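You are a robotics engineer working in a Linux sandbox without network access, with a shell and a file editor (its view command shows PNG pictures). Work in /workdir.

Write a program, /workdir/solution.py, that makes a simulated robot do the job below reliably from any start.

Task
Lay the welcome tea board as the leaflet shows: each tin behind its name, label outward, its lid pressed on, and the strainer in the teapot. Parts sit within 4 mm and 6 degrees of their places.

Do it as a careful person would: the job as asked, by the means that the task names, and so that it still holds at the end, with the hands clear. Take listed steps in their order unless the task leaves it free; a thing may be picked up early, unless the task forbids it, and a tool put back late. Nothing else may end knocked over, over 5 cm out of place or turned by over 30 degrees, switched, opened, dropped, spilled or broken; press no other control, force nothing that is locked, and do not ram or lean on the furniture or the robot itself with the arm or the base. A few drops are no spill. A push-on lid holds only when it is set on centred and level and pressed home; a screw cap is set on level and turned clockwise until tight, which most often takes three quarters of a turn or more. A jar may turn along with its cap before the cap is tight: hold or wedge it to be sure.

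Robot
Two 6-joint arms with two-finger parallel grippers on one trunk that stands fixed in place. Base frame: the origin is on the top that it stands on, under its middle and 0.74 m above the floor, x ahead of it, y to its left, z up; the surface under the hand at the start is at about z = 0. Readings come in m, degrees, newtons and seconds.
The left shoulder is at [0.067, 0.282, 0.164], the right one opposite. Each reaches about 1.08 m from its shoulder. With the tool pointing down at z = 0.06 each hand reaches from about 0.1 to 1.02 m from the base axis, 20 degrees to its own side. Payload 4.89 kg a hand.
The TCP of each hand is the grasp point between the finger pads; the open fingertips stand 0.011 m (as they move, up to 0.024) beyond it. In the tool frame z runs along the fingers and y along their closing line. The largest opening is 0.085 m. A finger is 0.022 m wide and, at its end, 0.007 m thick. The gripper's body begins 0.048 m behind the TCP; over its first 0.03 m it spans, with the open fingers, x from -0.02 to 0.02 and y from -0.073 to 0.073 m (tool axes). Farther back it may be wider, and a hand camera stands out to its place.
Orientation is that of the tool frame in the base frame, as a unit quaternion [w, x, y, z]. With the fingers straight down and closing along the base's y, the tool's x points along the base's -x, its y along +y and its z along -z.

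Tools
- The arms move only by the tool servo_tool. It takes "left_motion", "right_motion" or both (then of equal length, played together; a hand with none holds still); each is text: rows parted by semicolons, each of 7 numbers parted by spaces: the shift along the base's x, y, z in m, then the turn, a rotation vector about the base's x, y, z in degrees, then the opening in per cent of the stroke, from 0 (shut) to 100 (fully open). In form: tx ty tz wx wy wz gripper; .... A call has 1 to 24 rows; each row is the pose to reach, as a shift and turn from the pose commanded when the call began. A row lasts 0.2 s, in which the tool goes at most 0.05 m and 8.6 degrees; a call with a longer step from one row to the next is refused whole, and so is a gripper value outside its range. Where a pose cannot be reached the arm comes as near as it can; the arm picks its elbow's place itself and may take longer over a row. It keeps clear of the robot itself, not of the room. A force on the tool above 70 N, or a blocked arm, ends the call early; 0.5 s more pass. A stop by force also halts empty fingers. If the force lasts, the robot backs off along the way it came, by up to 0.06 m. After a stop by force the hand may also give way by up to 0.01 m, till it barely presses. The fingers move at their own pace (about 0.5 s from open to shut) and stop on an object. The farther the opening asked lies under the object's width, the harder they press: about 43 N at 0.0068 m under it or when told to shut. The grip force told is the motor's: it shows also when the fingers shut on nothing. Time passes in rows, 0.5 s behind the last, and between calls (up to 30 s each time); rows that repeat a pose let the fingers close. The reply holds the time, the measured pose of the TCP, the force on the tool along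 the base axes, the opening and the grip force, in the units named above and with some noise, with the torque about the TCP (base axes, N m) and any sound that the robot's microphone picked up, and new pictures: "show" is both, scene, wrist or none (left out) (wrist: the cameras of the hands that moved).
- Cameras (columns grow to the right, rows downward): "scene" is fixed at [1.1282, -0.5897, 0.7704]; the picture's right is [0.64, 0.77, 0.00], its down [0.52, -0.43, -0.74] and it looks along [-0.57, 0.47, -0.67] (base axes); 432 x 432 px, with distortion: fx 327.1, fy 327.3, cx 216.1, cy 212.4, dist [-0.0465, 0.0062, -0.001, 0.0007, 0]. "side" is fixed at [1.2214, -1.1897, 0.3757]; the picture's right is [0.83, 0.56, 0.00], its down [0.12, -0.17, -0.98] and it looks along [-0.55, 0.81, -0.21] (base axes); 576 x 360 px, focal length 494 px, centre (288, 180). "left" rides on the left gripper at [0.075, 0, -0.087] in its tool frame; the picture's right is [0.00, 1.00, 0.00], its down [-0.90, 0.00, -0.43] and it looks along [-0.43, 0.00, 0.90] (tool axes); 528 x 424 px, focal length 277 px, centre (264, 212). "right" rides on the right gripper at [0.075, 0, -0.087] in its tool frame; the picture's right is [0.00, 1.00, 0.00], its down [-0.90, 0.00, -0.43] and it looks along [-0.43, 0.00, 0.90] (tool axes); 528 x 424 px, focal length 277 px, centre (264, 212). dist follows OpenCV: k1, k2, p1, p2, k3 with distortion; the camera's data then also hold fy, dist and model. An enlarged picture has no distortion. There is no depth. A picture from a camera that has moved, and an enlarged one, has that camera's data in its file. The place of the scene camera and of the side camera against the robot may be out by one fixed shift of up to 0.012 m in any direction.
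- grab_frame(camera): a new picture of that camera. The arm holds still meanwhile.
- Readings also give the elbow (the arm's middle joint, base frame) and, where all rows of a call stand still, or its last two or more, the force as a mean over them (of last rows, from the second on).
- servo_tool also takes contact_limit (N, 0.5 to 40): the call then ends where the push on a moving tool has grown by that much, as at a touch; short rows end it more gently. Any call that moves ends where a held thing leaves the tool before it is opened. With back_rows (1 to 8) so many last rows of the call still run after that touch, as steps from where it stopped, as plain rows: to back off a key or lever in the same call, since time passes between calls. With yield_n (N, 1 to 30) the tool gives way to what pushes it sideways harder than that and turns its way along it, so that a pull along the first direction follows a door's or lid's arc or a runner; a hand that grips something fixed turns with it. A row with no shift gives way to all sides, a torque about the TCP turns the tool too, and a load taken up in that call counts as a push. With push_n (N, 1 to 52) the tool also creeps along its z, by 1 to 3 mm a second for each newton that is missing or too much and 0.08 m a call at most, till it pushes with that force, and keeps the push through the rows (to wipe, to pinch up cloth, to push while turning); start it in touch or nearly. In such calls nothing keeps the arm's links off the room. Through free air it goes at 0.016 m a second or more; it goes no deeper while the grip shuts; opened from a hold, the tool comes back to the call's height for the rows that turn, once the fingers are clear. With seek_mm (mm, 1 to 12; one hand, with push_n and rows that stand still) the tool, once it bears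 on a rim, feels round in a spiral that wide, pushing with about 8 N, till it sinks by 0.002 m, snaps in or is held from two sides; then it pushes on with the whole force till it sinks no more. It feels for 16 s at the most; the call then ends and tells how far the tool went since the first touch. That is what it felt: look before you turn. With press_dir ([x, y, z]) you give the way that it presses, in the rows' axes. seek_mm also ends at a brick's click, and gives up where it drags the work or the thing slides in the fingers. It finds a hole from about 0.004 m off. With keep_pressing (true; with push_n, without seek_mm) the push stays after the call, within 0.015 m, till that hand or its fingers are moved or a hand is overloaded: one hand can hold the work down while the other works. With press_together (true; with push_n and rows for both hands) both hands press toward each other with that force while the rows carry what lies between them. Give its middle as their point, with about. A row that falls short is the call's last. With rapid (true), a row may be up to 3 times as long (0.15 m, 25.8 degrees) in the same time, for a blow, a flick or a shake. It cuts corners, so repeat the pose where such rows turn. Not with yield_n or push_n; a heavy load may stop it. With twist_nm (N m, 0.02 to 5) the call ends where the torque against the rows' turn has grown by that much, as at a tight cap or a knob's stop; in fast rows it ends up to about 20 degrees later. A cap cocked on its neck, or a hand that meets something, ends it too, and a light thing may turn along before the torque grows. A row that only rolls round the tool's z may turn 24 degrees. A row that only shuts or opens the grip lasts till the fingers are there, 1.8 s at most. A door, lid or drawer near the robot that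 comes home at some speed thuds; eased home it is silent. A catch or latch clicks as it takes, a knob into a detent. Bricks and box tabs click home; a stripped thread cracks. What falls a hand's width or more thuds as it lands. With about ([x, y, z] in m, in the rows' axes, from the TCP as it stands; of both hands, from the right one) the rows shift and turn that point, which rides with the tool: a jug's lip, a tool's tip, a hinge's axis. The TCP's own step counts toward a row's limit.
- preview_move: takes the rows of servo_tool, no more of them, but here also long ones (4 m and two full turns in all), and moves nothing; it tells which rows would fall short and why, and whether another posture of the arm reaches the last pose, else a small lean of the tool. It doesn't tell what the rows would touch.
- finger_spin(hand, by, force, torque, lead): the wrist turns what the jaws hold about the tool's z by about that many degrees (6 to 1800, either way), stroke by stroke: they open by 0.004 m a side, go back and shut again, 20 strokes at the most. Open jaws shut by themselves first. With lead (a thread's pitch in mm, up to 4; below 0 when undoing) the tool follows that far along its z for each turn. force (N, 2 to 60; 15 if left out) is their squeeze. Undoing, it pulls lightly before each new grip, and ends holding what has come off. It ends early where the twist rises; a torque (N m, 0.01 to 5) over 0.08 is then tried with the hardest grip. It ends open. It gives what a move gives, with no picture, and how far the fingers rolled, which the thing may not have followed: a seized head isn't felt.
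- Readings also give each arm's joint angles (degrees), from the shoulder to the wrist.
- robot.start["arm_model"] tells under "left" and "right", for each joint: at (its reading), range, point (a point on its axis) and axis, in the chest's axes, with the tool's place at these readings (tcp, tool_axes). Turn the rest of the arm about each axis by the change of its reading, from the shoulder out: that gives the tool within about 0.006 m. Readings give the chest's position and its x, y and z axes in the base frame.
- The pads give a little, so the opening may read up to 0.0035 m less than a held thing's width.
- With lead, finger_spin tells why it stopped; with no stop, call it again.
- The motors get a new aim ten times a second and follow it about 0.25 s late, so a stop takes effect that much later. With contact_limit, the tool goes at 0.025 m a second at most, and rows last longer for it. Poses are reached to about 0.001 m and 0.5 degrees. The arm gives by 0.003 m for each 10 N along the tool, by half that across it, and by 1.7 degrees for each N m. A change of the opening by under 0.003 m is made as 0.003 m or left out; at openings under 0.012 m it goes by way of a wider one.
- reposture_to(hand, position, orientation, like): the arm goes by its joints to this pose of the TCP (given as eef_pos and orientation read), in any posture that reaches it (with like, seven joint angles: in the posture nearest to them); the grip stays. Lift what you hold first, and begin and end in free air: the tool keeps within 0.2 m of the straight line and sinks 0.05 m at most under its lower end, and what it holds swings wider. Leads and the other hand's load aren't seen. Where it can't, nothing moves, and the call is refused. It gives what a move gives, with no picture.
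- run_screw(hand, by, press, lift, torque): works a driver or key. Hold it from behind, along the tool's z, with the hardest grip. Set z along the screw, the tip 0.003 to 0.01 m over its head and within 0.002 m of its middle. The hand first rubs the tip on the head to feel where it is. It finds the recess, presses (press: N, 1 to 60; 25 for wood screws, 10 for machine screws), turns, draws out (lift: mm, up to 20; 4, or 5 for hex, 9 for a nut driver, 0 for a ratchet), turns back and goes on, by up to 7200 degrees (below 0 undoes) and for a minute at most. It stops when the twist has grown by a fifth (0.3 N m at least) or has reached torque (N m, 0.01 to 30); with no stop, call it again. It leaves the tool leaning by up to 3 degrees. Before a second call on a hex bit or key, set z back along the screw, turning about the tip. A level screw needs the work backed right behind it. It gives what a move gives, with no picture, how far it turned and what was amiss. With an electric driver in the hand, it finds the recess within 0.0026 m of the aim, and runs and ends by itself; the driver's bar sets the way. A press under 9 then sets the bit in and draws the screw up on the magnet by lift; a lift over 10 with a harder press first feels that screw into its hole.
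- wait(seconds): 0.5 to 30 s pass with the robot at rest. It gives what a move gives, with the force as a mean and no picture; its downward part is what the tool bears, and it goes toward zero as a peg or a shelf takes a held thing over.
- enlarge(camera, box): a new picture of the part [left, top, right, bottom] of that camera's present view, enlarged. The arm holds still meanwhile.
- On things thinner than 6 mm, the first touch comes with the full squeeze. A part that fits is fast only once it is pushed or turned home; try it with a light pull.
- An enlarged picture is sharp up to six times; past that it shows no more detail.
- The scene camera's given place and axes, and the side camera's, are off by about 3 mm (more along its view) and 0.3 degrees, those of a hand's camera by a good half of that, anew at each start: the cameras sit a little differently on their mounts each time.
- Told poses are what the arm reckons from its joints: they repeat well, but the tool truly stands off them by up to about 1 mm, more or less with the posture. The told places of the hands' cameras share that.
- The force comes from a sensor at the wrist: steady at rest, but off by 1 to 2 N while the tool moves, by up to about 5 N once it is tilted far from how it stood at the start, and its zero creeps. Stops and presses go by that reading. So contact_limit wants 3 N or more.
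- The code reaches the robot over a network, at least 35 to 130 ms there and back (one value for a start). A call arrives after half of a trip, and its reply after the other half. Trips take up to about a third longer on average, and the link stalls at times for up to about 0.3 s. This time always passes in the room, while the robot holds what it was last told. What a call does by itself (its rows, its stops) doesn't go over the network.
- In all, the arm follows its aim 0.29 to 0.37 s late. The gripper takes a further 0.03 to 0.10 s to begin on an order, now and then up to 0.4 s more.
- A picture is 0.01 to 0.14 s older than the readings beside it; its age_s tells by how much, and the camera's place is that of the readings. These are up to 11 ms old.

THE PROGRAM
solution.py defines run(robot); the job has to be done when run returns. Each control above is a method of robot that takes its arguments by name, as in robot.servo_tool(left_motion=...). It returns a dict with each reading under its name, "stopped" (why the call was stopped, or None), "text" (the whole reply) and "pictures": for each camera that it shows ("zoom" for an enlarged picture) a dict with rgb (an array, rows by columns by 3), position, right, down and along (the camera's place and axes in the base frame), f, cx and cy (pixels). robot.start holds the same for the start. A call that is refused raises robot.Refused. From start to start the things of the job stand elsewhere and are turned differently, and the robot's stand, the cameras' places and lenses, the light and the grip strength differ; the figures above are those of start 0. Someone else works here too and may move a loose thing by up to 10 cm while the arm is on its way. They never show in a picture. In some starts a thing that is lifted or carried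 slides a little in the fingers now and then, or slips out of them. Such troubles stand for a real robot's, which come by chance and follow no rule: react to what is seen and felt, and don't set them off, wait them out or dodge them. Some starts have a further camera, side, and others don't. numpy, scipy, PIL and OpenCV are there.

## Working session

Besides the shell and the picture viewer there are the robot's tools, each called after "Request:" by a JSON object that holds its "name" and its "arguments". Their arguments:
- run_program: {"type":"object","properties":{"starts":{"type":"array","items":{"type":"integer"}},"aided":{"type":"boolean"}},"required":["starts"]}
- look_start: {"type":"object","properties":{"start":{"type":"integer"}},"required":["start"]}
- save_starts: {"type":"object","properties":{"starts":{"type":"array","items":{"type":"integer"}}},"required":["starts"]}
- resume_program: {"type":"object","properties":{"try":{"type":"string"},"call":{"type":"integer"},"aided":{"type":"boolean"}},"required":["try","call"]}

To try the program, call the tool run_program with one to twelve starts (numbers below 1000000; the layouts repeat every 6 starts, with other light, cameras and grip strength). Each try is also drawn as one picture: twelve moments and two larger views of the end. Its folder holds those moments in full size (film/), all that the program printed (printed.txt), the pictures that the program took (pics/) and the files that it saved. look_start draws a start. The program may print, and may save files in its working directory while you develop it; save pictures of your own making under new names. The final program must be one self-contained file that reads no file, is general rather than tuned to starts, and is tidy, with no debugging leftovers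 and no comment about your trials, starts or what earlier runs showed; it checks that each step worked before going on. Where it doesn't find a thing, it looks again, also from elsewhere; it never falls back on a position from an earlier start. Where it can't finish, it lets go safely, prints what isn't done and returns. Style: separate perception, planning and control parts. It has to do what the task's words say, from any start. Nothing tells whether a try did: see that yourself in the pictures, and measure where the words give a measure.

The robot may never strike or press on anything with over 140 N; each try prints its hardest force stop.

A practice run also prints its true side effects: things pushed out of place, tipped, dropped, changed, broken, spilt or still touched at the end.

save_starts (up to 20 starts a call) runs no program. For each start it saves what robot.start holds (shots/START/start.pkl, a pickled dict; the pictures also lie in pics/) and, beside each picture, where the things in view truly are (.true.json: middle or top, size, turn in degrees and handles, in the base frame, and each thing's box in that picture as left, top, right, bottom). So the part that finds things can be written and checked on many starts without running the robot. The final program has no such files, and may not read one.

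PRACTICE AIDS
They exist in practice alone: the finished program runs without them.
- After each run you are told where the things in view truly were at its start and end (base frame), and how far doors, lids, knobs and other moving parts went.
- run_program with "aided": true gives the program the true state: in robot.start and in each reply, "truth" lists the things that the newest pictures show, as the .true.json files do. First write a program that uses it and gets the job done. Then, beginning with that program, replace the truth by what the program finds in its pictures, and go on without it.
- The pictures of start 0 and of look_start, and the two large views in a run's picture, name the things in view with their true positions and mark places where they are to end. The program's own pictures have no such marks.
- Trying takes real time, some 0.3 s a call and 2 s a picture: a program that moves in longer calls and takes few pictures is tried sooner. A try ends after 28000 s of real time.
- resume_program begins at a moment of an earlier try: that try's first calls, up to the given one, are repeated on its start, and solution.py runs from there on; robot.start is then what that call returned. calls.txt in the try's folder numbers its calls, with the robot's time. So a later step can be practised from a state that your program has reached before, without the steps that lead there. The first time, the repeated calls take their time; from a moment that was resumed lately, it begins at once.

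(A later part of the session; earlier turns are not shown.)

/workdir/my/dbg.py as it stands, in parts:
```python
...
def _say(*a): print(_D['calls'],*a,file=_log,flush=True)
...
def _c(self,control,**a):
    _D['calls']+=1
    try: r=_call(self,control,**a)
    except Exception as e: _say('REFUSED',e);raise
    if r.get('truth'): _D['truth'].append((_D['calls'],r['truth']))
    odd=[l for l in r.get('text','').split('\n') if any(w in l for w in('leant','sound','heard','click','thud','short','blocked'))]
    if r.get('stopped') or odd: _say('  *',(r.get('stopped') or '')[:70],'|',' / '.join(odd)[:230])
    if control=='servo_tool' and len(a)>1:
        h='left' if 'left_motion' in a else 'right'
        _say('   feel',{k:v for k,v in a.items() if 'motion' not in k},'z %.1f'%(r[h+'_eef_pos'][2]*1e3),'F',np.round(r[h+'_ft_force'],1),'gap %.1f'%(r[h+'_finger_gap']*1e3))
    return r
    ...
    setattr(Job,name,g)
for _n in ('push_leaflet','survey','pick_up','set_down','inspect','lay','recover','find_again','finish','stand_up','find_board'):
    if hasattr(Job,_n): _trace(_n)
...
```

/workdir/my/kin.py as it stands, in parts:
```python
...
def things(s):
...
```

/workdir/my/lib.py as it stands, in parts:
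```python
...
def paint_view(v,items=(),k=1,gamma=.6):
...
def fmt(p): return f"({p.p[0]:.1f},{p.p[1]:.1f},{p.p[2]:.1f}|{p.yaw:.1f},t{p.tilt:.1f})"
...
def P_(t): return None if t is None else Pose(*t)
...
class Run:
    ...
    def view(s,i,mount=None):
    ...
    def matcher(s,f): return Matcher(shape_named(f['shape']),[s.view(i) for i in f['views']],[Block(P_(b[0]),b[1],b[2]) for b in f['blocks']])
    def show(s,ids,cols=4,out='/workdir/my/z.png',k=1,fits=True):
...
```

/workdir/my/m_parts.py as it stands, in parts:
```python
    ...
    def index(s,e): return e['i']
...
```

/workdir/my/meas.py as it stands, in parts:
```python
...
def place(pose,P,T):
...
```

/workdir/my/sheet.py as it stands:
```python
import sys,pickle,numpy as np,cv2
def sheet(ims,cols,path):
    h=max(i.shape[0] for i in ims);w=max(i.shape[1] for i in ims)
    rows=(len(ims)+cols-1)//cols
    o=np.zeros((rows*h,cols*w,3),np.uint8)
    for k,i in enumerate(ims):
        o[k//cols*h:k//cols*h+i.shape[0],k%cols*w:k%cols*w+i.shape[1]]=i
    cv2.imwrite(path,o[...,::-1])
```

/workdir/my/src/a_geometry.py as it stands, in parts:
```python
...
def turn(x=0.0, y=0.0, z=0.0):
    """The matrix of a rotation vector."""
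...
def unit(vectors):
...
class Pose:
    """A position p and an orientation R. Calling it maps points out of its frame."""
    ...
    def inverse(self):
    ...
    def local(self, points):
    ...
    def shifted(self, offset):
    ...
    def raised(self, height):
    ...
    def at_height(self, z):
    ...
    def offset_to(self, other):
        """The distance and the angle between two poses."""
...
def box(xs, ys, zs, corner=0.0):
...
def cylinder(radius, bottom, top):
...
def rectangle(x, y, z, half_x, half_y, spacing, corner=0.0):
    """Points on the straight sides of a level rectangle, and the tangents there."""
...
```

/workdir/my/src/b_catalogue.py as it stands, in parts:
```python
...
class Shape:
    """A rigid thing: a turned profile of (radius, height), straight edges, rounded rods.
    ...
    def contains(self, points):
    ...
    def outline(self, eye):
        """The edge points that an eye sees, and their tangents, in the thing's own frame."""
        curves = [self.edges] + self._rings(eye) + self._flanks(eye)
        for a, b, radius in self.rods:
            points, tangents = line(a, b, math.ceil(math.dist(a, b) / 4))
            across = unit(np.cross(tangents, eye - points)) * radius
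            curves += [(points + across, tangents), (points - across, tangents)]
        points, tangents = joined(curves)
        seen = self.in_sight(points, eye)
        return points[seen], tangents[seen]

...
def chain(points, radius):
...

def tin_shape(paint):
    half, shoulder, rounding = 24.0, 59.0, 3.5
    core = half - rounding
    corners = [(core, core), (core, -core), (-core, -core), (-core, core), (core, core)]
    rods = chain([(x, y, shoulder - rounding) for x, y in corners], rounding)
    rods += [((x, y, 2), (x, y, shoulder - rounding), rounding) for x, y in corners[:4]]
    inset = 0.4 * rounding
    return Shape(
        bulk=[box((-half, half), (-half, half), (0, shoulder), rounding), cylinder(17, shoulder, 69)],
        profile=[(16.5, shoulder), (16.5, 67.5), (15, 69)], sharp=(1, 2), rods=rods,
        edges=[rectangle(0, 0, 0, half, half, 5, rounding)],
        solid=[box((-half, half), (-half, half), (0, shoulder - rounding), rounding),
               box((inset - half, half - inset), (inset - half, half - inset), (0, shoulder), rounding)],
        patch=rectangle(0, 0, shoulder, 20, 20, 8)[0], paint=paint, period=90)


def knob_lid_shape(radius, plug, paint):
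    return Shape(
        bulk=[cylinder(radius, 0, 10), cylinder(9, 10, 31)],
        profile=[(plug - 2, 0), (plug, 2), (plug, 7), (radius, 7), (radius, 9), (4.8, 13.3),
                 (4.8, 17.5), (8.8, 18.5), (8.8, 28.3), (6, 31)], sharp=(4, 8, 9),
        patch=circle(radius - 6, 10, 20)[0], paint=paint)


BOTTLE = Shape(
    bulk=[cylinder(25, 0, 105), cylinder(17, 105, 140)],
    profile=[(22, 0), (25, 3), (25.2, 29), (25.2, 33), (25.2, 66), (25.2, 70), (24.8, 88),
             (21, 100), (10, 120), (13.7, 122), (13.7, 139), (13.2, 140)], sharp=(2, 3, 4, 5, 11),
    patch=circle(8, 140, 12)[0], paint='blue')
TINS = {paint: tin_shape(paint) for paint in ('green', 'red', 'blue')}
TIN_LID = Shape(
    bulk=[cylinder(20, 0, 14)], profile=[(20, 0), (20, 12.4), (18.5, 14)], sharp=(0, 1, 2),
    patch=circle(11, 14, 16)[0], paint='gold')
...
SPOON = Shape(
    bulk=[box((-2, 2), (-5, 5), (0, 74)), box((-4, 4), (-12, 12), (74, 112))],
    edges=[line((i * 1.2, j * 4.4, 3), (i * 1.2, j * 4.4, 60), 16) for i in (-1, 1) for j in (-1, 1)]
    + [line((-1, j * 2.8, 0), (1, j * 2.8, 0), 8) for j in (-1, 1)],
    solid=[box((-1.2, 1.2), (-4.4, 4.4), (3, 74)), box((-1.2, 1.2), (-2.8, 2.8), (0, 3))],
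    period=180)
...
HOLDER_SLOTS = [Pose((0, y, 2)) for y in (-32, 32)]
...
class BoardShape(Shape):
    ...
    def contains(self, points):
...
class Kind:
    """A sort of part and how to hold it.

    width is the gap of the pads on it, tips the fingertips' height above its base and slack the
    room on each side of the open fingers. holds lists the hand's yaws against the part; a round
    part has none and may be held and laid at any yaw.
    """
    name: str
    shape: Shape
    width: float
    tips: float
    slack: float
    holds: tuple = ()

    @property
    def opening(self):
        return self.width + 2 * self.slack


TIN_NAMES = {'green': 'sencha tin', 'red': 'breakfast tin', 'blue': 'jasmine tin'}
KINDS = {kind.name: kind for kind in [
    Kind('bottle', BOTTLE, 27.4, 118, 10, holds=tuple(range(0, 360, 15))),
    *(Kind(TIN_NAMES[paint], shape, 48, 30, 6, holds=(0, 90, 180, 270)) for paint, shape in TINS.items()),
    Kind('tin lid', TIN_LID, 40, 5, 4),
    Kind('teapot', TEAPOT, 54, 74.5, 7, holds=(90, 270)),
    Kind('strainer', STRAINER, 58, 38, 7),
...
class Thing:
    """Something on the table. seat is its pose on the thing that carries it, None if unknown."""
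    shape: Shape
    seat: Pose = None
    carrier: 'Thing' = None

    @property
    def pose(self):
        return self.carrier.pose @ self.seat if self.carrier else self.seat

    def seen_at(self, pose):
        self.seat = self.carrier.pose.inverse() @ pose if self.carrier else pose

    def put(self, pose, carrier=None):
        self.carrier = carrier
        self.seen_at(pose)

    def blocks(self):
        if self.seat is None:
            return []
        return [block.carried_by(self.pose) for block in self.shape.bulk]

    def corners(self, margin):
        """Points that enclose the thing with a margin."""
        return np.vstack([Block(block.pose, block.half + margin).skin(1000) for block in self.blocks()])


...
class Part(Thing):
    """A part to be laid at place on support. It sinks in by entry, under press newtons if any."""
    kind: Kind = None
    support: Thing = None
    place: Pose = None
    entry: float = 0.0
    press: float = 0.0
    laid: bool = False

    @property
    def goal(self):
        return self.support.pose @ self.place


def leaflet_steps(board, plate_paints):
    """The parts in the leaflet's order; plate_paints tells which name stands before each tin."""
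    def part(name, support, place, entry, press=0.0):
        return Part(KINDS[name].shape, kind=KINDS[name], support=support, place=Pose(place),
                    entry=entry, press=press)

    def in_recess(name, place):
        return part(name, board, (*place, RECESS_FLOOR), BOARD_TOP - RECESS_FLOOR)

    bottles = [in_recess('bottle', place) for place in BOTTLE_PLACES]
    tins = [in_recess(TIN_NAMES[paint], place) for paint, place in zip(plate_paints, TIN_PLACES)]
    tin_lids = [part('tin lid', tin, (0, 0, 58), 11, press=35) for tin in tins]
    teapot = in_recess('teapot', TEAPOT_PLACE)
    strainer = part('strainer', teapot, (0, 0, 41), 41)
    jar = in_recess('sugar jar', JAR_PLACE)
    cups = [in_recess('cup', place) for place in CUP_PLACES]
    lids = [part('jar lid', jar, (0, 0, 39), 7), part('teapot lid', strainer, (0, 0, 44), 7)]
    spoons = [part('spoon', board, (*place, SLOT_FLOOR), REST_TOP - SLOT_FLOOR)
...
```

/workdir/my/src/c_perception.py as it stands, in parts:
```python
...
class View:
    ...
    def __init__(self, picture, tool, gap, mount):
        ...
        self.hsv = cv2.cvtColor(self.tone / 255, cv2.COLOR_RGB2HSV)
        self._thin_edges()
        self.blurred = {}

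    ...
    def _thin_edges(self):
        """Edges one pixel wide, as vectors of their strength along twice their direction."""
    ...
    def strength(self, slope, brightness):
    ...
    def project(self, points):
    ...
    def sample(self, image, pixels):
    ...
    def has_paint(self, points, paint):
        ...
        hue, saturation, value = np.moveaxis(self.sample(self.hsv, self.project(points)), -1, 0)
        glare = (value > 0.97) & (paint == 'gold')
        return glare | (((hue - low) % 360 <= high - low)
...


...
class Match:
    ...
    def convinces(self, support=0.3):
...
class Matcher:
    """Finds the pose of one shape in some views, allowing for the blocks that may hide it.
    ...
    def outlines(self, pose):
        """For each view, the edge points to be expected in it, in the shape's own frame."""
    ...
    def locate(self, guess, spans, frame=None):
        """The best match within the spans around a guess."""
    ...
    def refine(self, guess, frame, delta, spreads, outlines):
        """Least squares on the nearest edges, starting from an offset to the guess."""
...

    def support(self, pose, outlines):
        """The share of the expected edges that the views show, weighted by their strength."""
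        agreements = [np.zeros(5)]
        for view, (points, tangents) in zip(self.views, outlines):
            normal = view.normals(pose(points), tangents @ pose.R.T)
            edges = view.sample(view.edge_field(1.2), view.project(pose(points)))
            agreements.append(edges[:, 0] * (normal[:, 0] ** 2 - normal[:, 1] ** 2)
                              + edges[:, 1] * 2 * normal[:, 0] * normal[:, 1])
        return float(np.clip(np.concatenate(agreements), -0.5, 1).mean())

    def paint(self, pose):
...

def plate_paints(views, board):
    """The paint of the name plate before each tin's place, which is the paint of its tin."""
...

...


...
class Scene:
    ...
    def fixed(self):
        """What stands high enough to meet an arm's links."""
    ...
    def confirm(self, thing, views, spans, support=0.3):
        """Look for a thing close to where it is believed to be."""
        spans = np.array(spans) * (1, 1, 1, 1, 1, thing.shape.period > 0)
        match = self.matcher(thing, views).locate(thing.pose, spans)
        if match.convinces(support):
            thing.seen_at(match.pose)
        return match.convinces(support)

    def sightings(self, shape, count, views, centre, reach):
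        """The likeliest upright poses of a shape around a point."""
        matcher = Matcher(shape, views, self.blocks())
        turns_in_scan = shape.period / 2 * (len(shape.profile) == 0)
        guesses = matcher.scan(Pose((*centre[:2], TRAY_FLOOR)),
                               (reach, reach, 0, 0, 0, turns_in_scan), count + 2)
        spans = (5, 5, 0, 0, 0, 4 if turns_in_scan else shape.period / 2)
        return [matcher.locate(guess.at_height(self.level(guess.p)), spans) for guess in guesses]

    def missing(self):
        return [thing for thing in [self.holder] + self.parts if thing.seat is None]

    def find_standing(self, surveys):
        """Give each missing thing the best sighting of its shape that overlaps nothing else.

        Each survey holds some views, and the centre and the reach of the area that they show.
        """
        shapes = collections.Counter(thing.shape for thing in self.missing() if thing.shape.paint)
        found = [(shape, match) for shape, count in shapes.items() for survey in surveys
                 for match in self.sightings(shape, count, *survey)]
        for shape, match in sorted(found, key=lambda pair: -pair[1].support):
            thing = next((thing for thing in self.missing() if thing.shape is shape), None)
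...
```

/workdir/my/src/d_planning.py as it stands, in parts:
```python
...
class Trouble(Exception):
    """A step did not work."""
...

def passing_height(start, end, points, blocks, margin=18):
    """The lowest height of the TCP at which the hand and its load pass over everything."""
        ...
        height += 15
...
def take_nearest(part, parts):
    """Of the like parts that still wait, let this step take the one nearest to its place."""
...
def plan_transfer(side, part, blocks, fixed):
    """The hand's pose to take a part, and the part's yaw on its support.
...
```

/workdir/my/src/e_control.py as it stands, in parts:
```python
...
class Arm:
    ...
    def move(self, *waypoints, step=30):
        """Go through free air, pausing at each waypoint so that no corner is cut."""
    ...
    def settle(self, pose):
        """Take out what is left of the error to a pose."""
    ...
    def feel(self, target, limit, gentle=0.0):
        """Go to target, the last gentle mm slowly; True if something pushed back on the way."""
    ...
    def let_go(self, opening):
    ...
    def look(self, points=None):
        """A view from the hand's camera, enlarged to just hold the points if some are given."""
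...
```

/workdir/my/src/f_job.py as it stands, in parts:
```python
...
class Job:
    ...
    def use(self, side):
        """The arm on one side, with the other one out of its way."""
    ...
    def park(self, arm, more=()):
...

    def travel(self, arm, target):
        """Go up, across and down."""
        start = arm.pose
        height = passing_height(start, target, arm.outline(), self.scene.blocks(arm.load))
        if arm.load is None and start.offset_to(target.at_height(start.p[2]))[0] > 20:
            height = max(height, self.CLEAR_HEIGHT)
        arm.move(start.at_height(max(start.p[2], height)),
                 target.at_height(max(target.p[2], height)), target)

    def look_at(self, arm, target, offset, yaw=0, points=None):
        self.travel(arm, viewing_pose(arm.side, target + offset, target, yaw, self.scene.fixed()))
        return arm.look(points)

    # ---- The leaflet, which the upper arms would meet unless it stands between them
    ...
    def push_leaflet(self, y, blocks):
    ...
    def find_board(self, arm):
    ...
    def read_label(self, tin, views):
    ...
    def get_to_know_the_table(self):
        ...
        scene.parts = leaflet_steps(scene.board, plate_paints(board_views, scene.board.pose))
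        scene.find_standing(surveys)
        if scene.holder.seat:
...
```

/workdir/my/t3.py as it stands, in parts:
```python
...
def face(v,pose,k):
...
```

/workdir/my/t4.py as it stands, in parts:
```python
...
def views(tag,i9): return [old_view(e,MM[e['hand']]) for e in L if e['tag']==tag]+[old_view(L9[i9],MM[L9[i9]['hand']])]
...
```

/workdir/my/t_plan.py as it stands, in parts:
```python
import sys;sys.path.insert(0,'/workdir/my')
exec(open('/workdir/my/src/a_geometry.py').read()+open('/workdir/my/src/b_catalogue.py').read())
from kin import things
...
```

```bash
cd /workdir/my; cat > t6.py <<'EOF'
from lib import *
r=Run('012')
def tin(half,sh,ro,rb,rn,top,ch,rf):
    core=half-ro;cs=[(core,core),(core,-core),(-core,-core),(-core,core),(core,core)]
    rods=chain([(x,y,sh-ro) for x,y in cs],ro)+[((x,y,ro),(x,y,sh-ro),ro) for x,y in cs[:4]]
    c2=half-rb;rods+=chain([(x*c2/core,y*c2/core,rb) for x,y in cs],rb)
    i=.4*ro
    return Shape(bulk=TINS['red'].bulk,profile=[(rn,sh),(rn,top-ch),(rn-ch,top)],sharp=(1,2) if rf<.5 else (2,),rods=rods,solid=[box((-half,half),(-half,half),(rb,sh-ro),ro),box((i-half,half-i),(i-half,half-i),(0,sh),ro)])
F=[f for f in r.D['fits'] if f['shape'].startswith('TIN_') and f['shape']!='TIN_LID' and f['views'][0] in (63,68,82,87,99,103,79) and f['spans'][3]==0]
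Ms=[r.matcher(f) for f in F];G=[P_(f['pose']) for f in F]
def ev(x,show=False):
    s=tin(*x);o=[]
    for M,g in zip(Ms,G):
        M.shape=s;m=M.refine(g,Pose(g.p),np.zeros(6),np.array((3,3,0,0,0,2.)),M.outlines(g));o.append(m)
    if show: print([(fmt(m.pose),round(m.support,2)) for m in o]);return s,o
    return np.mean([m.support for m in o])
x=np.array([24,59,3.5,3,16.5,69,1.5,0.]);best=ev(x);print(best)
for st in (1,.5,.25):
    for rep in range(3):
        ch=0
        for i in (1,2,3,4,5,6):
            for s in (st,-st):
                y=x.copy();y[i]+=s
                if y.min()<0: continue
                v=ev(y)
                if v>best+.001: best,x,ch=v,y,1;break
        if not ch: break
print(best,x);s,o=ev(x,True)
ims=[paint_view(M.views[0],[(s,m.pose)],1) for M,m in zip(Ms,o)]
ims.append(r.show([20],out=None,fits=False)[0]);sheet(ims,4,'z.png')
EOF
python3 t6.py; grep "^34   fit TIN_LID" ../runs/012_start18/dbg.txt; python3 -c "
from lib import *
r=Run('012')
for f in r.D['fits']:
    if f['shape']=='TIN_LID' and len(f['views'])==2: print(f['views'],fmt(P_(f['guess'])),fmt(P_(f['pose'])),round(f['support'],2),f['paint'])
V=[r.view(20),r.view(22)];m=Matcher(TIN_LID,V).locate(Pose((604,234,6)),(5,5,0,0,0,0));print(fmt(m.pose),m.support,m.paint)
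for v in V: print(v.sample(v.hsv,v.project(m.pose(TIN_LID.patch)))[::3])
"
```

```text
0.629302465160382
0.6551620565757774 [24.   60.    3.75  3.   16.5  69.    1.5   0.  ]
[('(376.3,390.6,6.0|-0.7,t0.0)', 0.65), ('(375.9,390.3,6.0|-0.2,t0.0)', 0.66), ('(414.4,-53.1,10.3|-5.3,t0.0)', 0.67), ('(373.2,235.0,6.0|-1.0,t0.0)', 0.71), ('(372.7,235.5,6.0|-2.1,t0.0)', 0.58), ('(374.7,312.9,6.0|-1.2,t0.0)', 0.69), ('(374.1,312.9,6.0|-2.2,t0.0)', 0.63)]
34   fit TIN_LID (606.3,382.5,6.0|0.0,t0.0) d -0.8 0.3 -0.0 0.0 0.0 0.0 s0.67 p1.00
34   fit TIN_LID (605.1,308.6,6.0|0.0,t0.0) d 0.3 -0.4 -0.0 0.0 0.0 0.0 s0.64 p0.88
[20, 22] (607.2,382.2,6.0|-0.0,t0.0) (606.3,382.5,6.0|0.0,t0.0) 0.67 1.0
[20, 22] (604.8,308.9,6.0|-0.0,t0.0) (605.1,308.6,6.0|0.0,t0.0) 0.64 0.875
[20, 22] (447.0,403.5,6.0|-0.0,t0.0) (445.9,402.6,6.0|-0.0,t0.0) 0.36 0.90625
[20, 22] (449.3,408.3,6.0|-0.0,t0.0) (445.9,402.7,6.0|-0.0,t0.0) 0.36 0.875
[20, 22] (456.5,394.1,6.0|-0.0,t0.0) (456.8,395.7,6.0|0.0,t0.0) 0.31 0.65625
[32, 34] (397.4,-234.9,22.0|-0.0,t0.0) (402.0,-235.4,22.0|0.0,t0.0) 0.29 1.0
[32, 34] (408.9,-230.3,22.0|-0.0,t0.0) (409.6,-228.5,22.0|-0.0,t0.0) 0.3 1.0
[32, 34] (371.9,-260.4,22.0|-0.0,t0.0) (369.8,-255.3,22.0|-0.0,t0.0) 0.12 0.8125
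[32, 34] (432.1,-260.4,22.0|-0.0,t0.0) (431.3,-260.9,22.0|-0.0,t0.0) 0.12 0.71875
[32, 34] (362.6,-251.1,22.0|-0.0,t0.0) (368.0,-255.1,22.0|0.0,t0.0) 0.13 0.71875
(603.8,234.8,6.0|0.0,t0.0) 0.6922247663978597 0.0
[[60.57  0.12  0.84]
 [61.3   0.12  0.83]
 [60.13  0.08  0.83]
 [66.21  0.06  0.84]
 [64.06  0.07  0.84]
 [60.92  0.11  0.84]]
[[60.45  0.26  0.86]
 [57.1   0.37  0.86]
 [56.04  0.39  0.87]
 [60.35  0.3   0.86]
 [60.19  0.2   0.87]
 [60.63  0.23  0.87]]
```

View /workdir/my/z.png

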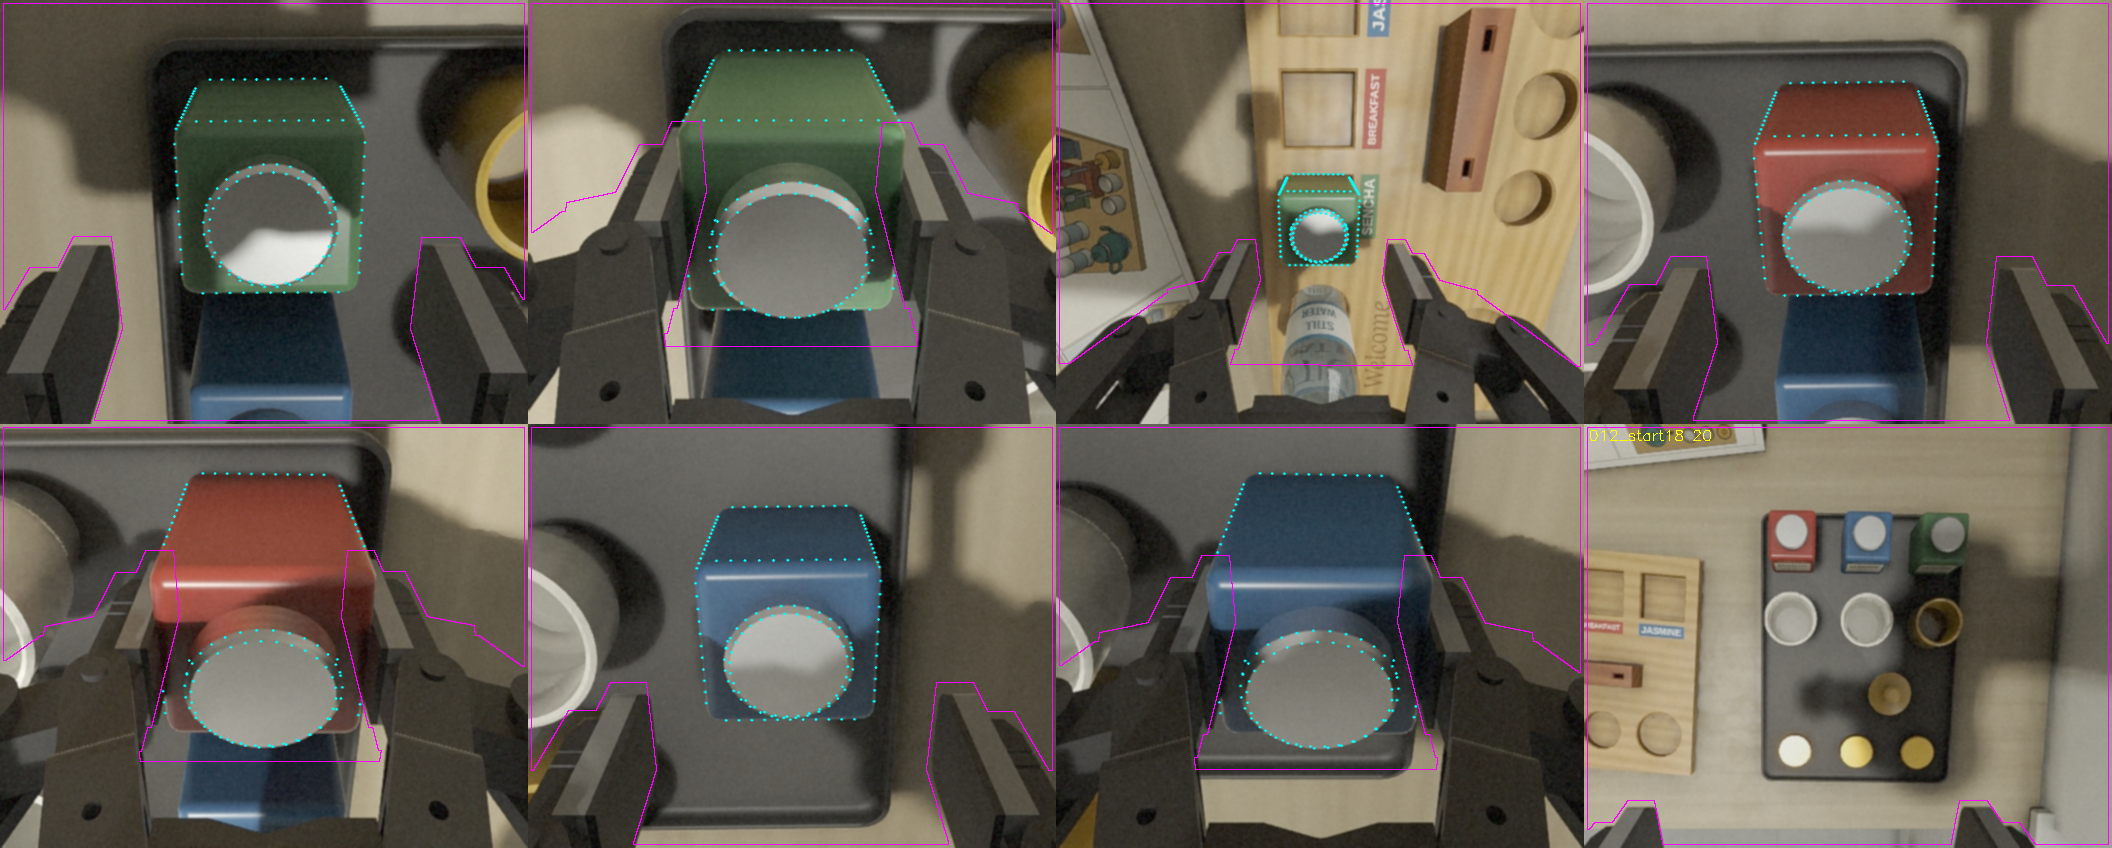

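```bash
cd /workdir/my; python3 - <<'EOF'
p='src/b_catalogue.py';s=open(p).read()
s=s.replace('''            across = unit(np.cross(tangents, eye - points)) * radius
            curves += [(points + across, tangents), (points - across, tangents)]
''','''            across = unit(np.cross(tangents, eye - points)) * radius
            for edge in (points + across, points - across):
                free = ~self.contains(edge - 3 * unit(eye - edge))
                curves.append((edge[free], tangents[free]))
''')
a=s.index("def tin_shape");b=s.index("def knob_lid_shape")
s=s[:a]+'''def tin_shape(paint):
    half, shoulder, rounding = 24.0, 60.0, 3.6
    core, low, high = half - rounding, rounding, shoulder - rounding
    flat = half - 0.4 * rounding
    corners = [(core, core), (core, -core), (-core, -core), (-core, core), (core, core)]
    rods = [((x, y, low), (x, y, high), rounding) for x, y in corners[:4]]
    for z in (low, high):
        rods += chain([(x, y, z) for x, y in corners], rounding)
    return Shape(
        bulk=[box((-half, half), (-half, half), (0, shoulder), rounding),
              cylinder(17, shoulder, 69)],
        profile=[(16.5, shoulder), (16.5, 67.5), (15, 69)], sharp=(1, 2), rods=rods,
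        solid=[box((-half, half), (-half, half), (low, high), rounding),
               box((-flat, flat), (-flat, flat), (0.5, shoulder - 0.5), rounding)],
        patch=rectangle(0, 0, shoulder, 20, 20, 8)[0], paint=paint, period=90)


'''+s[b:]
s=s.replace("part('strainer', teapot, (0, 0, 41), 41)","part('strainer', teapot, (0, 0, 39.5), 42.5)")
s=s.replace("part('tin lid', tin, (0, 0, 58), 11, press=35)","part('tin lid', tin, (0, 0, 60), 9, press=35)")
s=s.replace('''    @property
    def opening(self):
        return self.width + 2 * self.slack
''','''    @property
    def opening(self):
        return self.width + 2 * self.slack

    @property
    def overlap(self):
        """How far the part may slide down before it leaves the fingers."""
        return self.shape.height - self.tips
''')
open(p,'w').write(s)

p='src/c_perception.py';s=open(p).read()
s=s.replace("glare = (value > 0.97) & (paint == 'gold')","glare = (value > 0.9 * self.brightest) & (paint == 'gold')")
s=s.replace("        self._thin_edges()\n        self.blurred","        self.brightest = float(cv2.blur(self.hsv[..., 2], (9, 9)).max())\n        self._thin_edges()\n        self.blurred")
s=s.replace('''    def support(self, pose, outlines):
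        """The share of the expected edges that the views show, weighted by their strength."""
        agreements = [np.zeros(5)]''','''    def support(self, pose, outlines):
        """The share of the expected edges that the views show, weighted by their strength."""
        return float(self._agreements(pose, outlines).mean())

    def evidence(self, pose):
        """Like support, but it also grows with the length of the edges that are explained."""
        return float((self._agreements(pose, self.outlines(pose)) - 0.25).sum())

    def _agreements(self, pose, outlines):
        agreements = [np.zeros(5)]''')
s=s.replace("return float(np.clip(np.concatenate(agreements), -0.5, 1).mean())","return np.clip(np.concatenate(agreements), -0.5, 1)")
s=s.replace('''def plate_paints(''','''def locate_held(kind, view, hold):
    """The pose of a part in the fingers, where it may have slid down or, more rarely, swung."""
    matcher, expected = Matcher(kind.shape, [view]), view.tool @ hold
    grip = Pose(view.tool((0, 0, 5)), turn(z=view.tool.yaw))
    yaw = 3 * (kind.shape.period > 0)
    if kind.shape is SPOON:
        expected = matcher.locate(expected, (0, 2.5, 0, 3, 0, 0), grip).pose
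    slid = max((expected.raised(-slide) for slide in np.arange(-9, kind.overlap, 1.5)),
               key=matcher.evidence)
    if kind.shape is SPOON:
        return matcher.locate(slid, (0, 1.5, 0, 2, 0, 0), grip)
    upright = matcher.locate(slid, (0, 1.5, 2, 0, 0, yaw), grip)
    swung = matcher.locate(upright.pose, (5, 1.5, 6, 3, 12, yaw), grip)
    return swung if swung.support > upright.support + 0.07 else upright


def plate_paints(''')
s=s.replace('''        match = self.matcher(thing, views).locate(thing.pose, spans)
        if match.convinces(support):
            thing.seen_at(match.pose)
        return match.convinces(support)
''','''        match = self.matcher(thing, views).locate(thing.pose, spans)
        if match.support >= support:
            thing.seen_at(match.pose)
        return match.support >= support

    def well_in_view(self, thing, views):
        matcher = self.matcher(thing, views)
        shown = sum(len(points) for points, _ in matcher.outlines(thing.pose))
        whole = sum(len(thing.shape.outline(thing.pose.local(view.camera.p))[0]) for view in views)
        return shown > 0.55 * whole

    def lose(self, thing):
        """Forget where a thing is, and all that it carries."""
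        thing.last_seen = thing.pose.p
        for part in self.parts:
            if part.carrier is thing:
                self.lose(part)
        thing.seat, thing.carrier, thing.laid = None, None, False

    def recheck(self, views):
        """Follow the things that have shifted a little, and lose those that are gone."""
        for thing in [self.holder] + self.parts:
            if thing.seat and thing.shape.paint and self.well_in_view(thing, views):
                if not self.confirm(thing, views, (6, 6, 0, 0, 0, 6), 0.33):
                    self.lose(thing)
''')
open(p,'w').write(s)

p='src/b_catalogue.py';s=open(p).read()
s=s.replace("    carrier: 'Thing' = None\n","    carrier: 'Thing' = None\n    last_seen: np.ndarray = None\n    laid: bool = False\n")
s=s.replace("    press: float = 0.0\n    laid: bool = False\n","    press: float = 0.0\n")
open(p,'w').write(s)

p='src/d_planning.py';s=open(p).read()
s=s.replace("def passing_height(start, end, points, blocks, margin=18):","def passing_height(start, end, points, blocks, margin):")
open(p,'w').write(s)

p='src/f_job.py';s=open(p).read()
a=s.index("    def travel(self");b=s.index("    def look_at")
s=s[:a]+'''    def travel(self, arm, target):
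        """Go up, across and down, feeling the way down among the things."""
        start = arm.pose
        margin = max(22, arm.load.kind.overlap) if arm.load else 18
        height = passing_height(start, target, arm.outline(), self.scene.blocks(arm.load), margin)
        if arm.load is None and start.offset_to(target.at_height(start.p[2]))[0] > 20:
            height = max(height, self.CLEAR_HEIGHT)
        arm.move(start.at_height(max(start.p[2], height)),
                 target.at_height(max(target.p[2], height)))
        if target.p[2] < height and arm.feel(target, 6):
            raise Trouble(f'the {arm.side} hand met something on its way down')

'''+s[b:]
a=s.index("        scene.find_standing(surveys)")
s=s[:a]+'''        self.recognise(surveys)

    def recognise(self, surveys):
        """Find the missing things in the surveys, and which way the bottles and tins face."""
        scene = self.scene
        missing = scene.missing()
        scene.find_standing(surveys)
        found = [thing for thing in missing if thing.seat]
        if scene.holder in found:
            spoons = [thing for thing in missing if thing.shape is SPOON]
            for spoon, slot in zip(spoons, HOLDER_SLOTS):
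                spoon.put(scene.holder.pose @ slot, scene.holder)
        for part in found:
            if part.shape is BOTTLE:
                tray = scene.trays[self.side_for(part)]
                part.seen_at(Pose.upright(*part.pose.p, tray.pose.yaw if tray.seat else 0))
            if part.shape in TINS.values():
                self.read_label(part, [view for views, _, _ in surveys for view in views])

    def search(self, part):
        """Look for a part around where it was last, and then all over the table."""
        middle = self.scene.board.pose.p
        areas = [(np.array([490, middle[1] + offset, 0]), 220) for offset in (370, -370, 0)]
        if part.last_seen is not None:
            areas.sort(key=lambda area: math.dist(area[0], part.last_seen))
            areas.insert(0, (part.last_seen * (1, 1, 0), 150))
        for centre, reach in areas:
            survey = self.survey(self.use('left' if centre[1] > middle[1] else 'right'), centre, reach)
            self.scene.recheck(survey[0])
            self.recognise([survey])
            if part.seat:
                return
        raise Trouble(f'the {part.kind.name} is not to be found')

    def side_for(self, part):
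        return 'left' if part.pose.p[1] + part.goal.p[1] / 2 > -60 else 'right'

    # ---- Laying one part

    @staticmethod
    def hover(part, grasp):
        return grasp.raised(part.kind.overlap + 25)

    def pick_up(self, arm, part):
        scene, kind = self.scene, part.kind
        anchor = part.carrier if part.shape is SPOON else part
        arm.opening = kind.opening
        for _ in range(3):
            grasp, yaw = plan_transfer(arm.side, part, scene.blocks(part, part.support), scene.fixed())
            self.travel(arm, self.hover(part, grasp))
            believed = part.pose
            if not scene.confirm(anchor, [arm.look(anchor.corners(22))], (12, 12, 0, 0, 0, 8), 0.35):
                scene.lose(anchor)
                raise Trouble(f'the {kind.name} is not where it was')
            if believed.offset_to(part.pose)[0] < 5:
                break
        grasp = part.pose @ believed.inverse() @ grasp
        part.place = Pose.upright(*part.place.p, 0 if kind.holds else yaw)
        arm.settle(self.hover(part, grasp))
        if arm.feel(grasp, 6):
            raise Trouble(f'the fingers met something at the {kind.name}')
        arm.grip()
        if not -4.5 < arm.gap - kind.width < 2.5:
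            raise Trouble(f'the fingers closed to {arm.gap:.0f} mm on the {kind.name}')
        if part.shape is not SPOON:
            if not scene.confirm(part, [arm.look(part.corners(12))], (5, 5, 0, 0, 0, 3), 0.25):
                raise Trouble(f'the {kind.name} is not between the fingers')
        arm.load, arm.hold = part, arm.pose.inverse() @ part.pose
        arm.feel(arm.pose.raised(35 if part.shape is SPOON else 15), 20)

    def measure_hold(self, arm):
        part = arm.load
        part.put(arm.pose @ arm.hold)
        corners = part.corners(8)
        view = arm.look(np.vstack([corners, corners - (0, 0, part.kind.overlap)]))
        match = locate_held(part.kind, view, arm.hold)
        if match.support < 0.25:
            raise Trouble(f'the {part.kind.name} is not to be seen in the hand')
        arm.hold = view.tool.inverse() @ match.pose
        part.put(match.pose)

    def confirm_board(self, view):
        return self.scene.confirm(self.scene.board, [view], (5, 5, 0, 0, 0, 1.5), 0.35)

    def set_down(self, arm, part):
        scene = self.scene

        def tool_at(height):
            return (part.goal @ arm.hold.inverse()).raised(height)

        for aside in ((0, 0), (0, 0), (1.5, 0), (-1.5, 0), (0, 1.5), (0, -1.5)):
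            self.travel(arm, tool_at(part.entry + max(30, part.kind.overlap)))
            part.put(arm.pose @ arm.hold)
            view = arm.look()
            if not self.confirm_board(view):
                self.find_board(arm)
                continue
            if part.support is not scene.board:
                if not scene.confirm(part.support, [view], (4, 4, 0, 0, 0, 3)):
                    scene.lose(part.support)
                    raise Trouble(f'the {part.support.kind.name} is not where it was')
            self.measure_hold(arm)
            offset = turn(z=arm.pose.yaw) @ (*aside, 0)
            arm.feel(tool_at(part.entry + 6).shifted(offset), 6)
            arm.settle(tool_at(part.entry + 6).shifted(offset))
            arm.feel(tool_at(-4).shifted(offset), 8, gentle=part.entry + 10)
            print(part.kind.name, 'short', round(arm.pose.p[2] - tool_at(0).p[2], 1), arm.force)
            if part.press:
                arm.feel(arm.pose.raised(-25), part.press, gentle=25)
                print(part.kind.name, 'pressed', round(arm.pose.p[2] - tool_at(0).p[2], 1), arm.force)
            if arm.pose.p[2] - tool_at(0).p[2] < 3:
                part.put(part.goal, part.support)
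                arm.let_go(part.kind.opening)
                arm.move(self.hover(part, arm.pose))
                return
        raise Trouble(f'the {part.kind.name} does not go into its place')

    def inspect(self, arm, part):
        view = arm.look()
        if not self.confirm_board(view):
            self.find_board(arm)
        goal = part.goal
        if not self.scene.confirm(part, [arm.look(part.corners(20))], (5, 5, 4, 0, 0, 6)):
            self.scene.lose(part)
            raise Trouble(f'the {part.kind.name} did not stay in its place')
        distance, angle = part.pose.offset_to(goal)
        if distance > 4 or angle > 5:
            raise Trouble(f'the {part.kind.name} is {distance:.0f} mm and {angle:.0f} degrees off')
        part.laid = True

    def lay(self, part):
        if part.seat is None:
            self.search(part)
        take_nearest(part, self.scene.parts)
        arm = self.use(self.side_for(part))
        origin = part.pose
        try:
            self.pick_up(arm, part)
            self.set_down(arm, part)
        except Slipped:
            part.put(arm.pose @ arm.hold)
            self.scene.lose(part)
            arm.let_go(part.kind.opening)
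            raise
        except Trouble:
            if arm.load:
                self.travel(arm, (origin @ arm.hold.inverse()).raised(40))
                arm.feel(arm.pose.raised(-45), 6, gentle=20)
                part.put(origin)
            arm.let_go(part.kind.opening)
            raise
        self.inspect(arm, part)

    def finish(self):
        self.push_leaflet(self.leaflet_home.p[1], self.scene.blocks(self.scene.leaflet))
        for arm in self.arms.values():
            self.park(arm)


def run(robot):
    job = Job(robot)
    job.get_to_know_the_table()
    tries = collections.Counter()
    while True:
        part = next((part for part in job.scene.parts if not part.laid and tries[part] < 3
                     and (part.support.laid or part.support is job.scene.board)), None)
        if part is None:
            break
        tries[part] += 1
        try:
            job.lay(part)
        except Trouble as trouble:
            print(trouble)
    job.finish()
    print('not done:', [part.kind.name for part in job.scene.parts if not part.laid])
'''
open(p,'w').write(s)
s=open('dbg.py').read()
s=s.replace("'find_again'","'search'")
s=s.replace("    if r.get('stopped') or odd: _say(","    if odd or (r.get('stopped') and 'changed by as mu' not in r['stopped']): _say(").replace("[:70]","[:150]")
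s=s.replace("'z %.1f'%","'STOP' if r.get('stopped') else '','z %.1f'%")
open('dbg.py','w').write(s)
EOF
python3 -c "
from lib import *
r=Run('012')
for a,b,k in ((87,90,'breakfast tin'),(68,72,'sencha tin'),(241,245,'spoon'),(259,263,'spoon'),(157,160,'cup')):
    f=[f for f in r.D['fits'] if f['views']==[a]][0];M=r.matcher(f);p=M.locate(P_(f['guess']),f['spans']).pose if k!='spoon' else P_(f['guess'])
    hold=M.views[0].tool.inverse()@p;v=r.view(b);t=time.time();m=locate_held(KINDS[k],v,hold);print(k,fmt(v.tool@hold),fmt(m.pose),round(m.support,2),round(time.time()-t,1))
"; ./build.sh
```

```text
breakfast tin (420.3,15.5,52.3|-4.0,t0.2) (420.8,15.4,47.8|-2.3,t0.2) 0.51 0.1
sencha tin (416.4,-55.0,51.7|-5.2,t0.4) (416.4,-55.0,52.1|-5.0,t0.4) 0.59 0.1
spoon (516.9,43.4,84.5|-4.0,t0.3) (516.2,43.5,90.5|-4.0,t1.8) 0.58 0.0
spoon (511.8,-26.5,88.0|-4.2,t0.4) (515.3,-26.8,83.6|-4.2,t2.6) 0.41 0.0
cup (574.1,-61.8,52.1|-0.0,t0.0) (574.3,-62.0,51.4|-0.0,t0.0) 0.57 0.1
1648 solution.py
```

Request:
{"name": "run_program", "arguments": {"starts": [18], "aided": true}}

```text
start 18: the program ran to its end; ended at 743 s after 392 calls; force stops 0; side effects: none; picture: runs/013_start18/film.png
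truly, at the start (base frame, m): bamboo tea board middle [0.494, -0.08, 0.027], turned 85.0 degrees; small water bottle middle [0.373, -0.503, 0.076], turned 84.0 degrees; small water bottle middle [0.389, -0.348, 0.076], turned 84.0 degrees; sencha tea tin middle [0.377, 0.391, 0.041], turned 89.0 degrees; breakfast tea tin middle [0.374, 0.235, 0.041], turned 89.0 degrees; jasmine tea tin middle [0.375, 0.313, 0.041], turned 89.0 degrees; teapot middle [0.517, -0.442, 0.047], turned 84.0 degrees; tea strainer middle [0.413, -0.429, 0.032], turned 84.0 degrees; teapot lid middle [0.599, -0.523, 0.022], turned 84.0 degrees; tea cup middle [0.456, 0.233, 0.032], turned 89.0 degrees; tea cup middle [0.457, 0.314, 0.032], turned 89.0 degrees; sugar jar middle [0.459, 0.393, 0.029], turned 89.0 degrees; sugar jar lid middle [0.537, 0.348, 0.022], turned 89.0 degrees; sugar spoon middle [0.604, -0.446, 0.064], turned 84.0 degrees; sugar spoon middle [0.611, -0.382, 0.064], turned 84.0 degrees; tin lid middle [0.605, 0.235, 0.013], turned 179.0 degrees
truly, at the end (base frame, m): bamboo tea board middle [0.494, -0.08, 0.027], turned 85.0 degrees; small water bottle middle [0.407, -0.149, 0.08], turned 86.0 degrees; small water bottle middle [0.401, -0.228, 0.08], turned 85.0 degrees; sencha tea tin middle [0.416, -0.054, 0.045], turned 86.0 degrees; breakfast tea tin middle [0.421, 0.016, 0.045], turned 86.0 degrees; jasmine tea tin middle [0.427, 0.086, 0.045], turned 86.0 degrees; teapot middle [0.544, -0.197, 0.051], turned 85.0 degrees; tea strainer middle [0.545, -0.194, 0.076], turned 84.0 degrees; teapot lid middle [0.545, -0.194, 0.11], turned 82.0 degrees; tea cup middle [0.573, -0.062, 0.036], turned 88.0 degrees; tea cup middle [0.579, 0.005, 0.036], turned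 89.0 degrees; sugar jar middle [0.584, 0.072, 0.033], turned 89.0 degrees; sugar jar lid middle [0.585, 0.072, 0.065], turned 89.0 degrees; sugar spoon middle [0.507, -0.026, 0.08], turned 85.0 degrees; sugar spoon middle [0.513, 0.044, 0.08], turned 85.0 degrees; tin lid middle [0.416, -0.054, 0.078], turned -172.0 degrees
bottle short 1.3 [-0.8 -0.9 -0.7]
the bottle is not where it was
bottle short 0.2 [ 0.4 -1.  -1.4]
sencha tin short -0.4 [-1.4  1.1  7.6]
breakfast tin short -0.2 [-0.4  0.2  1.1]
the jasmine tin is not where it was
jasmine tin short -0.2 [-0.2  0.2  0.7]
tin lid short 0.6 [0.  0.1 1.8]
tin lid pressed -5.4 [-0.7  0.8  2.3]
tin lid short 0.7 [-0.2  0.3  1.4]
tin lid pressed -5.2 [-0.6  0.3  1.6]
tin lid short 0.7 [-0.1 -0.9  2.4]
tin lid pressed -4.5 [-0.2 -0.5  1.9]
teapot short 0.4 [ 0.2 -0.8 -0.6]
strainer short -0.4 [ 0.2 -1.4  2.4]
cup short -0.1 [-1.6  1.9  7.3]
cup short -0.4 [-1.3  1.6  7.2]
sugar jar short 0.0 [-0.7  1.3  1.5]
jar lid short -0.3 [-0.6  0.9  1. ]
teapot lid short 0.2 [-0.3 -1.5  2.3]
spoon short -1.6 [-0.8 -2.   9.1]
spoon short -2.9 [-0.8 -0.6  4.3]
not done: []
```

```bash
cd /workdir/my; grep -v "  fit\|feel {\|^[0-9]* \(lay\|inspect\|set_down\)" ../runs/013_start18/dbg.txt | cut -c1-220 | head -70; awk '/lay tin lid/{c++} c==1' ../runs/013_start18/dbg.txt | head -32 | cut -c1-200; awk '/lay spoon/{c++} c>=1' ../runs/013_start18/dbg.txt | cut -c1-150; python3 tr.py 013 'tin lid' 150 220 | awk '{k=$4 $5 $6; if(k!=p)print; p=k}'
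```

```text
2 push_leaflet  
11 find_board left
18 survey left  
23 find_board right
30 survey right  
34 pick_up right bottle
50 pick_up right bottle
52 RAISE the bottle is not where it was
52 TROUBLE in pick_up the bottle is not where it was
53 TROUBLE in lay the bottle is not where it was
53 search bottle
53 survey right  
57 pick_up right bottle
77 pick_up left sencha tin
99 pick_up left breakfast tin
120 pick_up left jasmine tin
123 RAISE the jasmine tin is not where it was
123 TROUBLE in pick_up the jasmine tin is not where it was
124 TROUBLE in lay the jasmine tin is not where it was
124 search jasmine tin
124 survey left  
128 pick_up left jasmine tin
148 pick_up left tin lid
164   *  | heard: snap
167 pick_up left tin lid
184   *  | heard: snap
187 pick_up left tin lid
204   * stopped in row 12 (left hand): the force on the tool changed by as much as was asked; the commanded pose now lies on the row's line, as far along as t | heard: snap
209 pick_up right teapot
229 pick_up right strainer
249 pick_up left cup
269 pick_up left cup
288 pick_up left sugar jar
306 pick_up left jar lid
323 pick_up right teapot lid
342 pick_up right spoon
361 pick_up right spoon
382 finish
382 push_leaflet  
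392 END cpu 31
148 lay tin lid
148 pick_up left tin lid
150    feel {'contact_limit': 6}  z 67.7 F [-0.3  0.2  0.3] gap 47.9
151   fit TIN_LID (604.3,234.9,6.0|0.0,t0.0) d 0.3 -0.3 -0.0 -0.0 0.0 -0.0 s0.65 p1.00
154    feel {'contact_limit': 6}  z 33.7 F [0.1 0.4 0.5] gap 47.9
156   fit TIN_LID (603.9,235.8,6.0|0.0,t0.0) d -0.4 0.9 0.0 -0.0 -0.0 -0.0 s0.62 p1.00
157    feel {'contact_limit': 20}  z 48.5 F [-0.3  0.4 -0.5] gap 40.3
157 set_down left tin lid
159   fit BOARD (492.7,-79.6,-0.0|-4.6,t0.0) d -0.1 0.6 0.0 0.0 -0.0 0.1 s0.67 p1.00
159   fit TIN_green (414.7,-53.6,10.0|-4.2,t0.0) d -0.1 -0.1 -0.0 0.0 0.0 -0.1 s0.58 p0.86
160   fit TIN_LID (415.6,-54.0,108.2|-0.0,t0.1) d -0.0 -0.3 0.9 0.0 -0.0 0.0 s0.60 p1.00
160   fit TIN_LID (415.3,-54.1,108.5|0.0,t0.3) d -0.4 0.1 0.4 -0.1 -0.2 0.0 s0.61 p1.00
161    feel {'contact_limit': 6}  z 113.5 F [0.  0.1 0.3] gap 39.5
162    feel {'contact_limit': 8} STOP z 98.9 F [0.  0.1 1.8] gap 39.5
163    feel {'contact_limit': 35} STOP z 92.9 F [-0.7  0.8  2.3] gap 39.5
164   *  | heard: snap
165 inspect left tin lid
166   fit BOARD (492.8,-79.5,-0.0|-4.6,t0.0) d 0.1 0.1 0.0 0.0 0.0 -0.0 s0.68 p1.00
167   fit TIN_LID (415.2,-54.1,71.2|-0.1,t0.0) d 0.4 -0.6 1.2 0.0 -0.0 0.0 s0.69 p1.00
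342 lay spoon
342 pick_up right spoon
344    feel {'contact_limit': 6}  z 169.5 F [ 0.3 -1.6  2. ] gap 22.4
345   fit SPOON_HOLDER (610.9,-415.2,6.0|-6.0,t0.0) d -0.1 -0.2 -0.0 -0.0 -0.0 -0.0 s0.68 p0.94
348    feel {'contact_limit': 6}  z 94.2 F [-0.7 -1.7  1.3] gap 22.4
350    feel {'contact_limit': 20}  z 129.1 F [ 0.4 -1.1  1. ] gap 4.6
350 set_down right spoon
353    feel {'contact_limit': 6}  z 190.3 F [-0.1  0.   2.3] gap 4.6
354   fit BOARD (493.8,-80.9,-0.0|-4.8,t0.0) d 0.1 -0.2 -0.0 0.0 -0.0 -0.1 s0.65 p0.89
355   fit SPOON (514.9,42.8,104.1|-4.6,t1.3) d -0.0 -0.8 -0.0 1.4 0.0 -0.0 s0.67 p1.00
355   fit SPOON (514.9,42.9,102.6|-4.6,t1.3) d -0.0 0.0 -0.0 0.0 0.0 -0.0 s0.69 p1.00
356    feel {'contact_limit': 6}  z 147.9 F [ 0.3 -1.4  1.5] gap 4.6
357    feel {'contact_limit': 8}  z 110.1 F [-0.8 -2.   9.1] gap 4.6
359 inspect right spoon
360   fit BOARD (493.8,-80.8,-0.0|-4.8,t0.0) d -0.0 0.0 -0.0 -0.0 0.0 0.0 s0.65 p0.75
361   fit SPOON (517.4,41.9,24.0|-0.9,t0.0) d 1.3 -0.8 -0.0 0.0 -0.0 3.8 s0.55 p1.00
361 lay spoon
361 pick_up right spoon
363    feel {'contact_limit': 6}  z 168.7 F [ 0.1 -0.6  2.3] gap 22.8
364   fit SPOON_HOLDER (610.9,-414.9,6.0|-6.1,t0.0) d 0.0 0.3 -0.0 -0.0 -0.0 -0.1 s0.66 p0.64
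367    feel {'contact_limit': 6}  z 94.2 F [-0.4 -0.8  1.7] gap 22.8
369    feel {'contact_limit': 20}  z 129.3 F [ 0.  -1.5  0.6] gap 4.6
369 set_down right spoon
372    feel {'contact_limit': 6}  z 190.5 F [ 0.  -1.3  1. ] gap 4.6
373   fit BOARD (494.1,-80.7,-0.0|-4.7,t0.0) d 0.3 0.1 -0.0 0.0 -0.0 0.1 s0.61 p1.00
374   fit SPOON (509.2,-27.3,104.0|-4.7,t1.7) d 0.0 -1.4 0.0 1.3 -0.0 -0.0 s0.36 p1.00
374   fit SPOON (508.9,-27.3,101.0|-4.7,t2.1) d 0.0 -0.2 0.0 0.4 -0.0 -0.0 s0.46 p1.00
375    feel {'contact_limit': 6}  z 149.9 F [-0.5 -0.2  0.8] gap 4.6
378    feel {'contact_limit': 8}  z 110.6 F [-0.8 -0.6  4.3] gap 4.6
380 inspect right spoon
381   fit BOARD (494.2,-80.8,-0.0|-4.7,t0.0) d 0.0 -0.0 -0.0 0.0 0.0 -0.0 s0.56 p1.00
382   fit SPOON (512.1,-27.5,24.0|-3.4,t0.0) d 1.5 -0.5 -0.0 -0.0 -0.0 1.3 s0.48 p1.00
382 finish
382 push_leaflet  
386    feel {'contact_limit': 6}  z 130.0 F [ 0.3 -1.5  0.6] gap 0.0
387    feel {'contact_limit': 15}  z 130.1 F [ 0.2 -0.5  0.7] gap 0.0
390   fit LEAFLET (287.8,-77.9,0.0|4.8,t0.0) d 0.9 -0.2 0.0 0.0 -0.0 0.3 s0.77 p1.00
390   fit LEAFLET (278.3,34.8,0.0|4.9,t0.0) d -1.7 1.4 0.0 -0.0 -0.0 0.3 s0.41 p1.00
390   fit LEAFLET (210.7,-73.2,-0.0|4.7,t0.0) d -0.1 0.8 -0.0 0.0 -0.0 0.1 s0.42 p1.00
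390   fit LEAFLET (203.8,-15.7,0.0|5.5,t0.0) d -0.0 -0.9 0.0 -0.0 0.0 0.1 s0.35 p1.00
392 END cpu 31
151 tin lid [0.605, 0.235, 0.013] 179.0 0 in tool [-0.7 -0.7 54.7]
156 tin lid [0.605, 0.236, 0.013] 179.0 1 in tool [-1.3  0.4 20.7]
159 tin lid [0.416, -0.054, 0.116] -171.0 0 in tool [-0.6  0.4 20.5]
166 tin lid [0.416, -0.054, 0.078] -172.0 0 in tool [-1.1  0.4 48.7]
```

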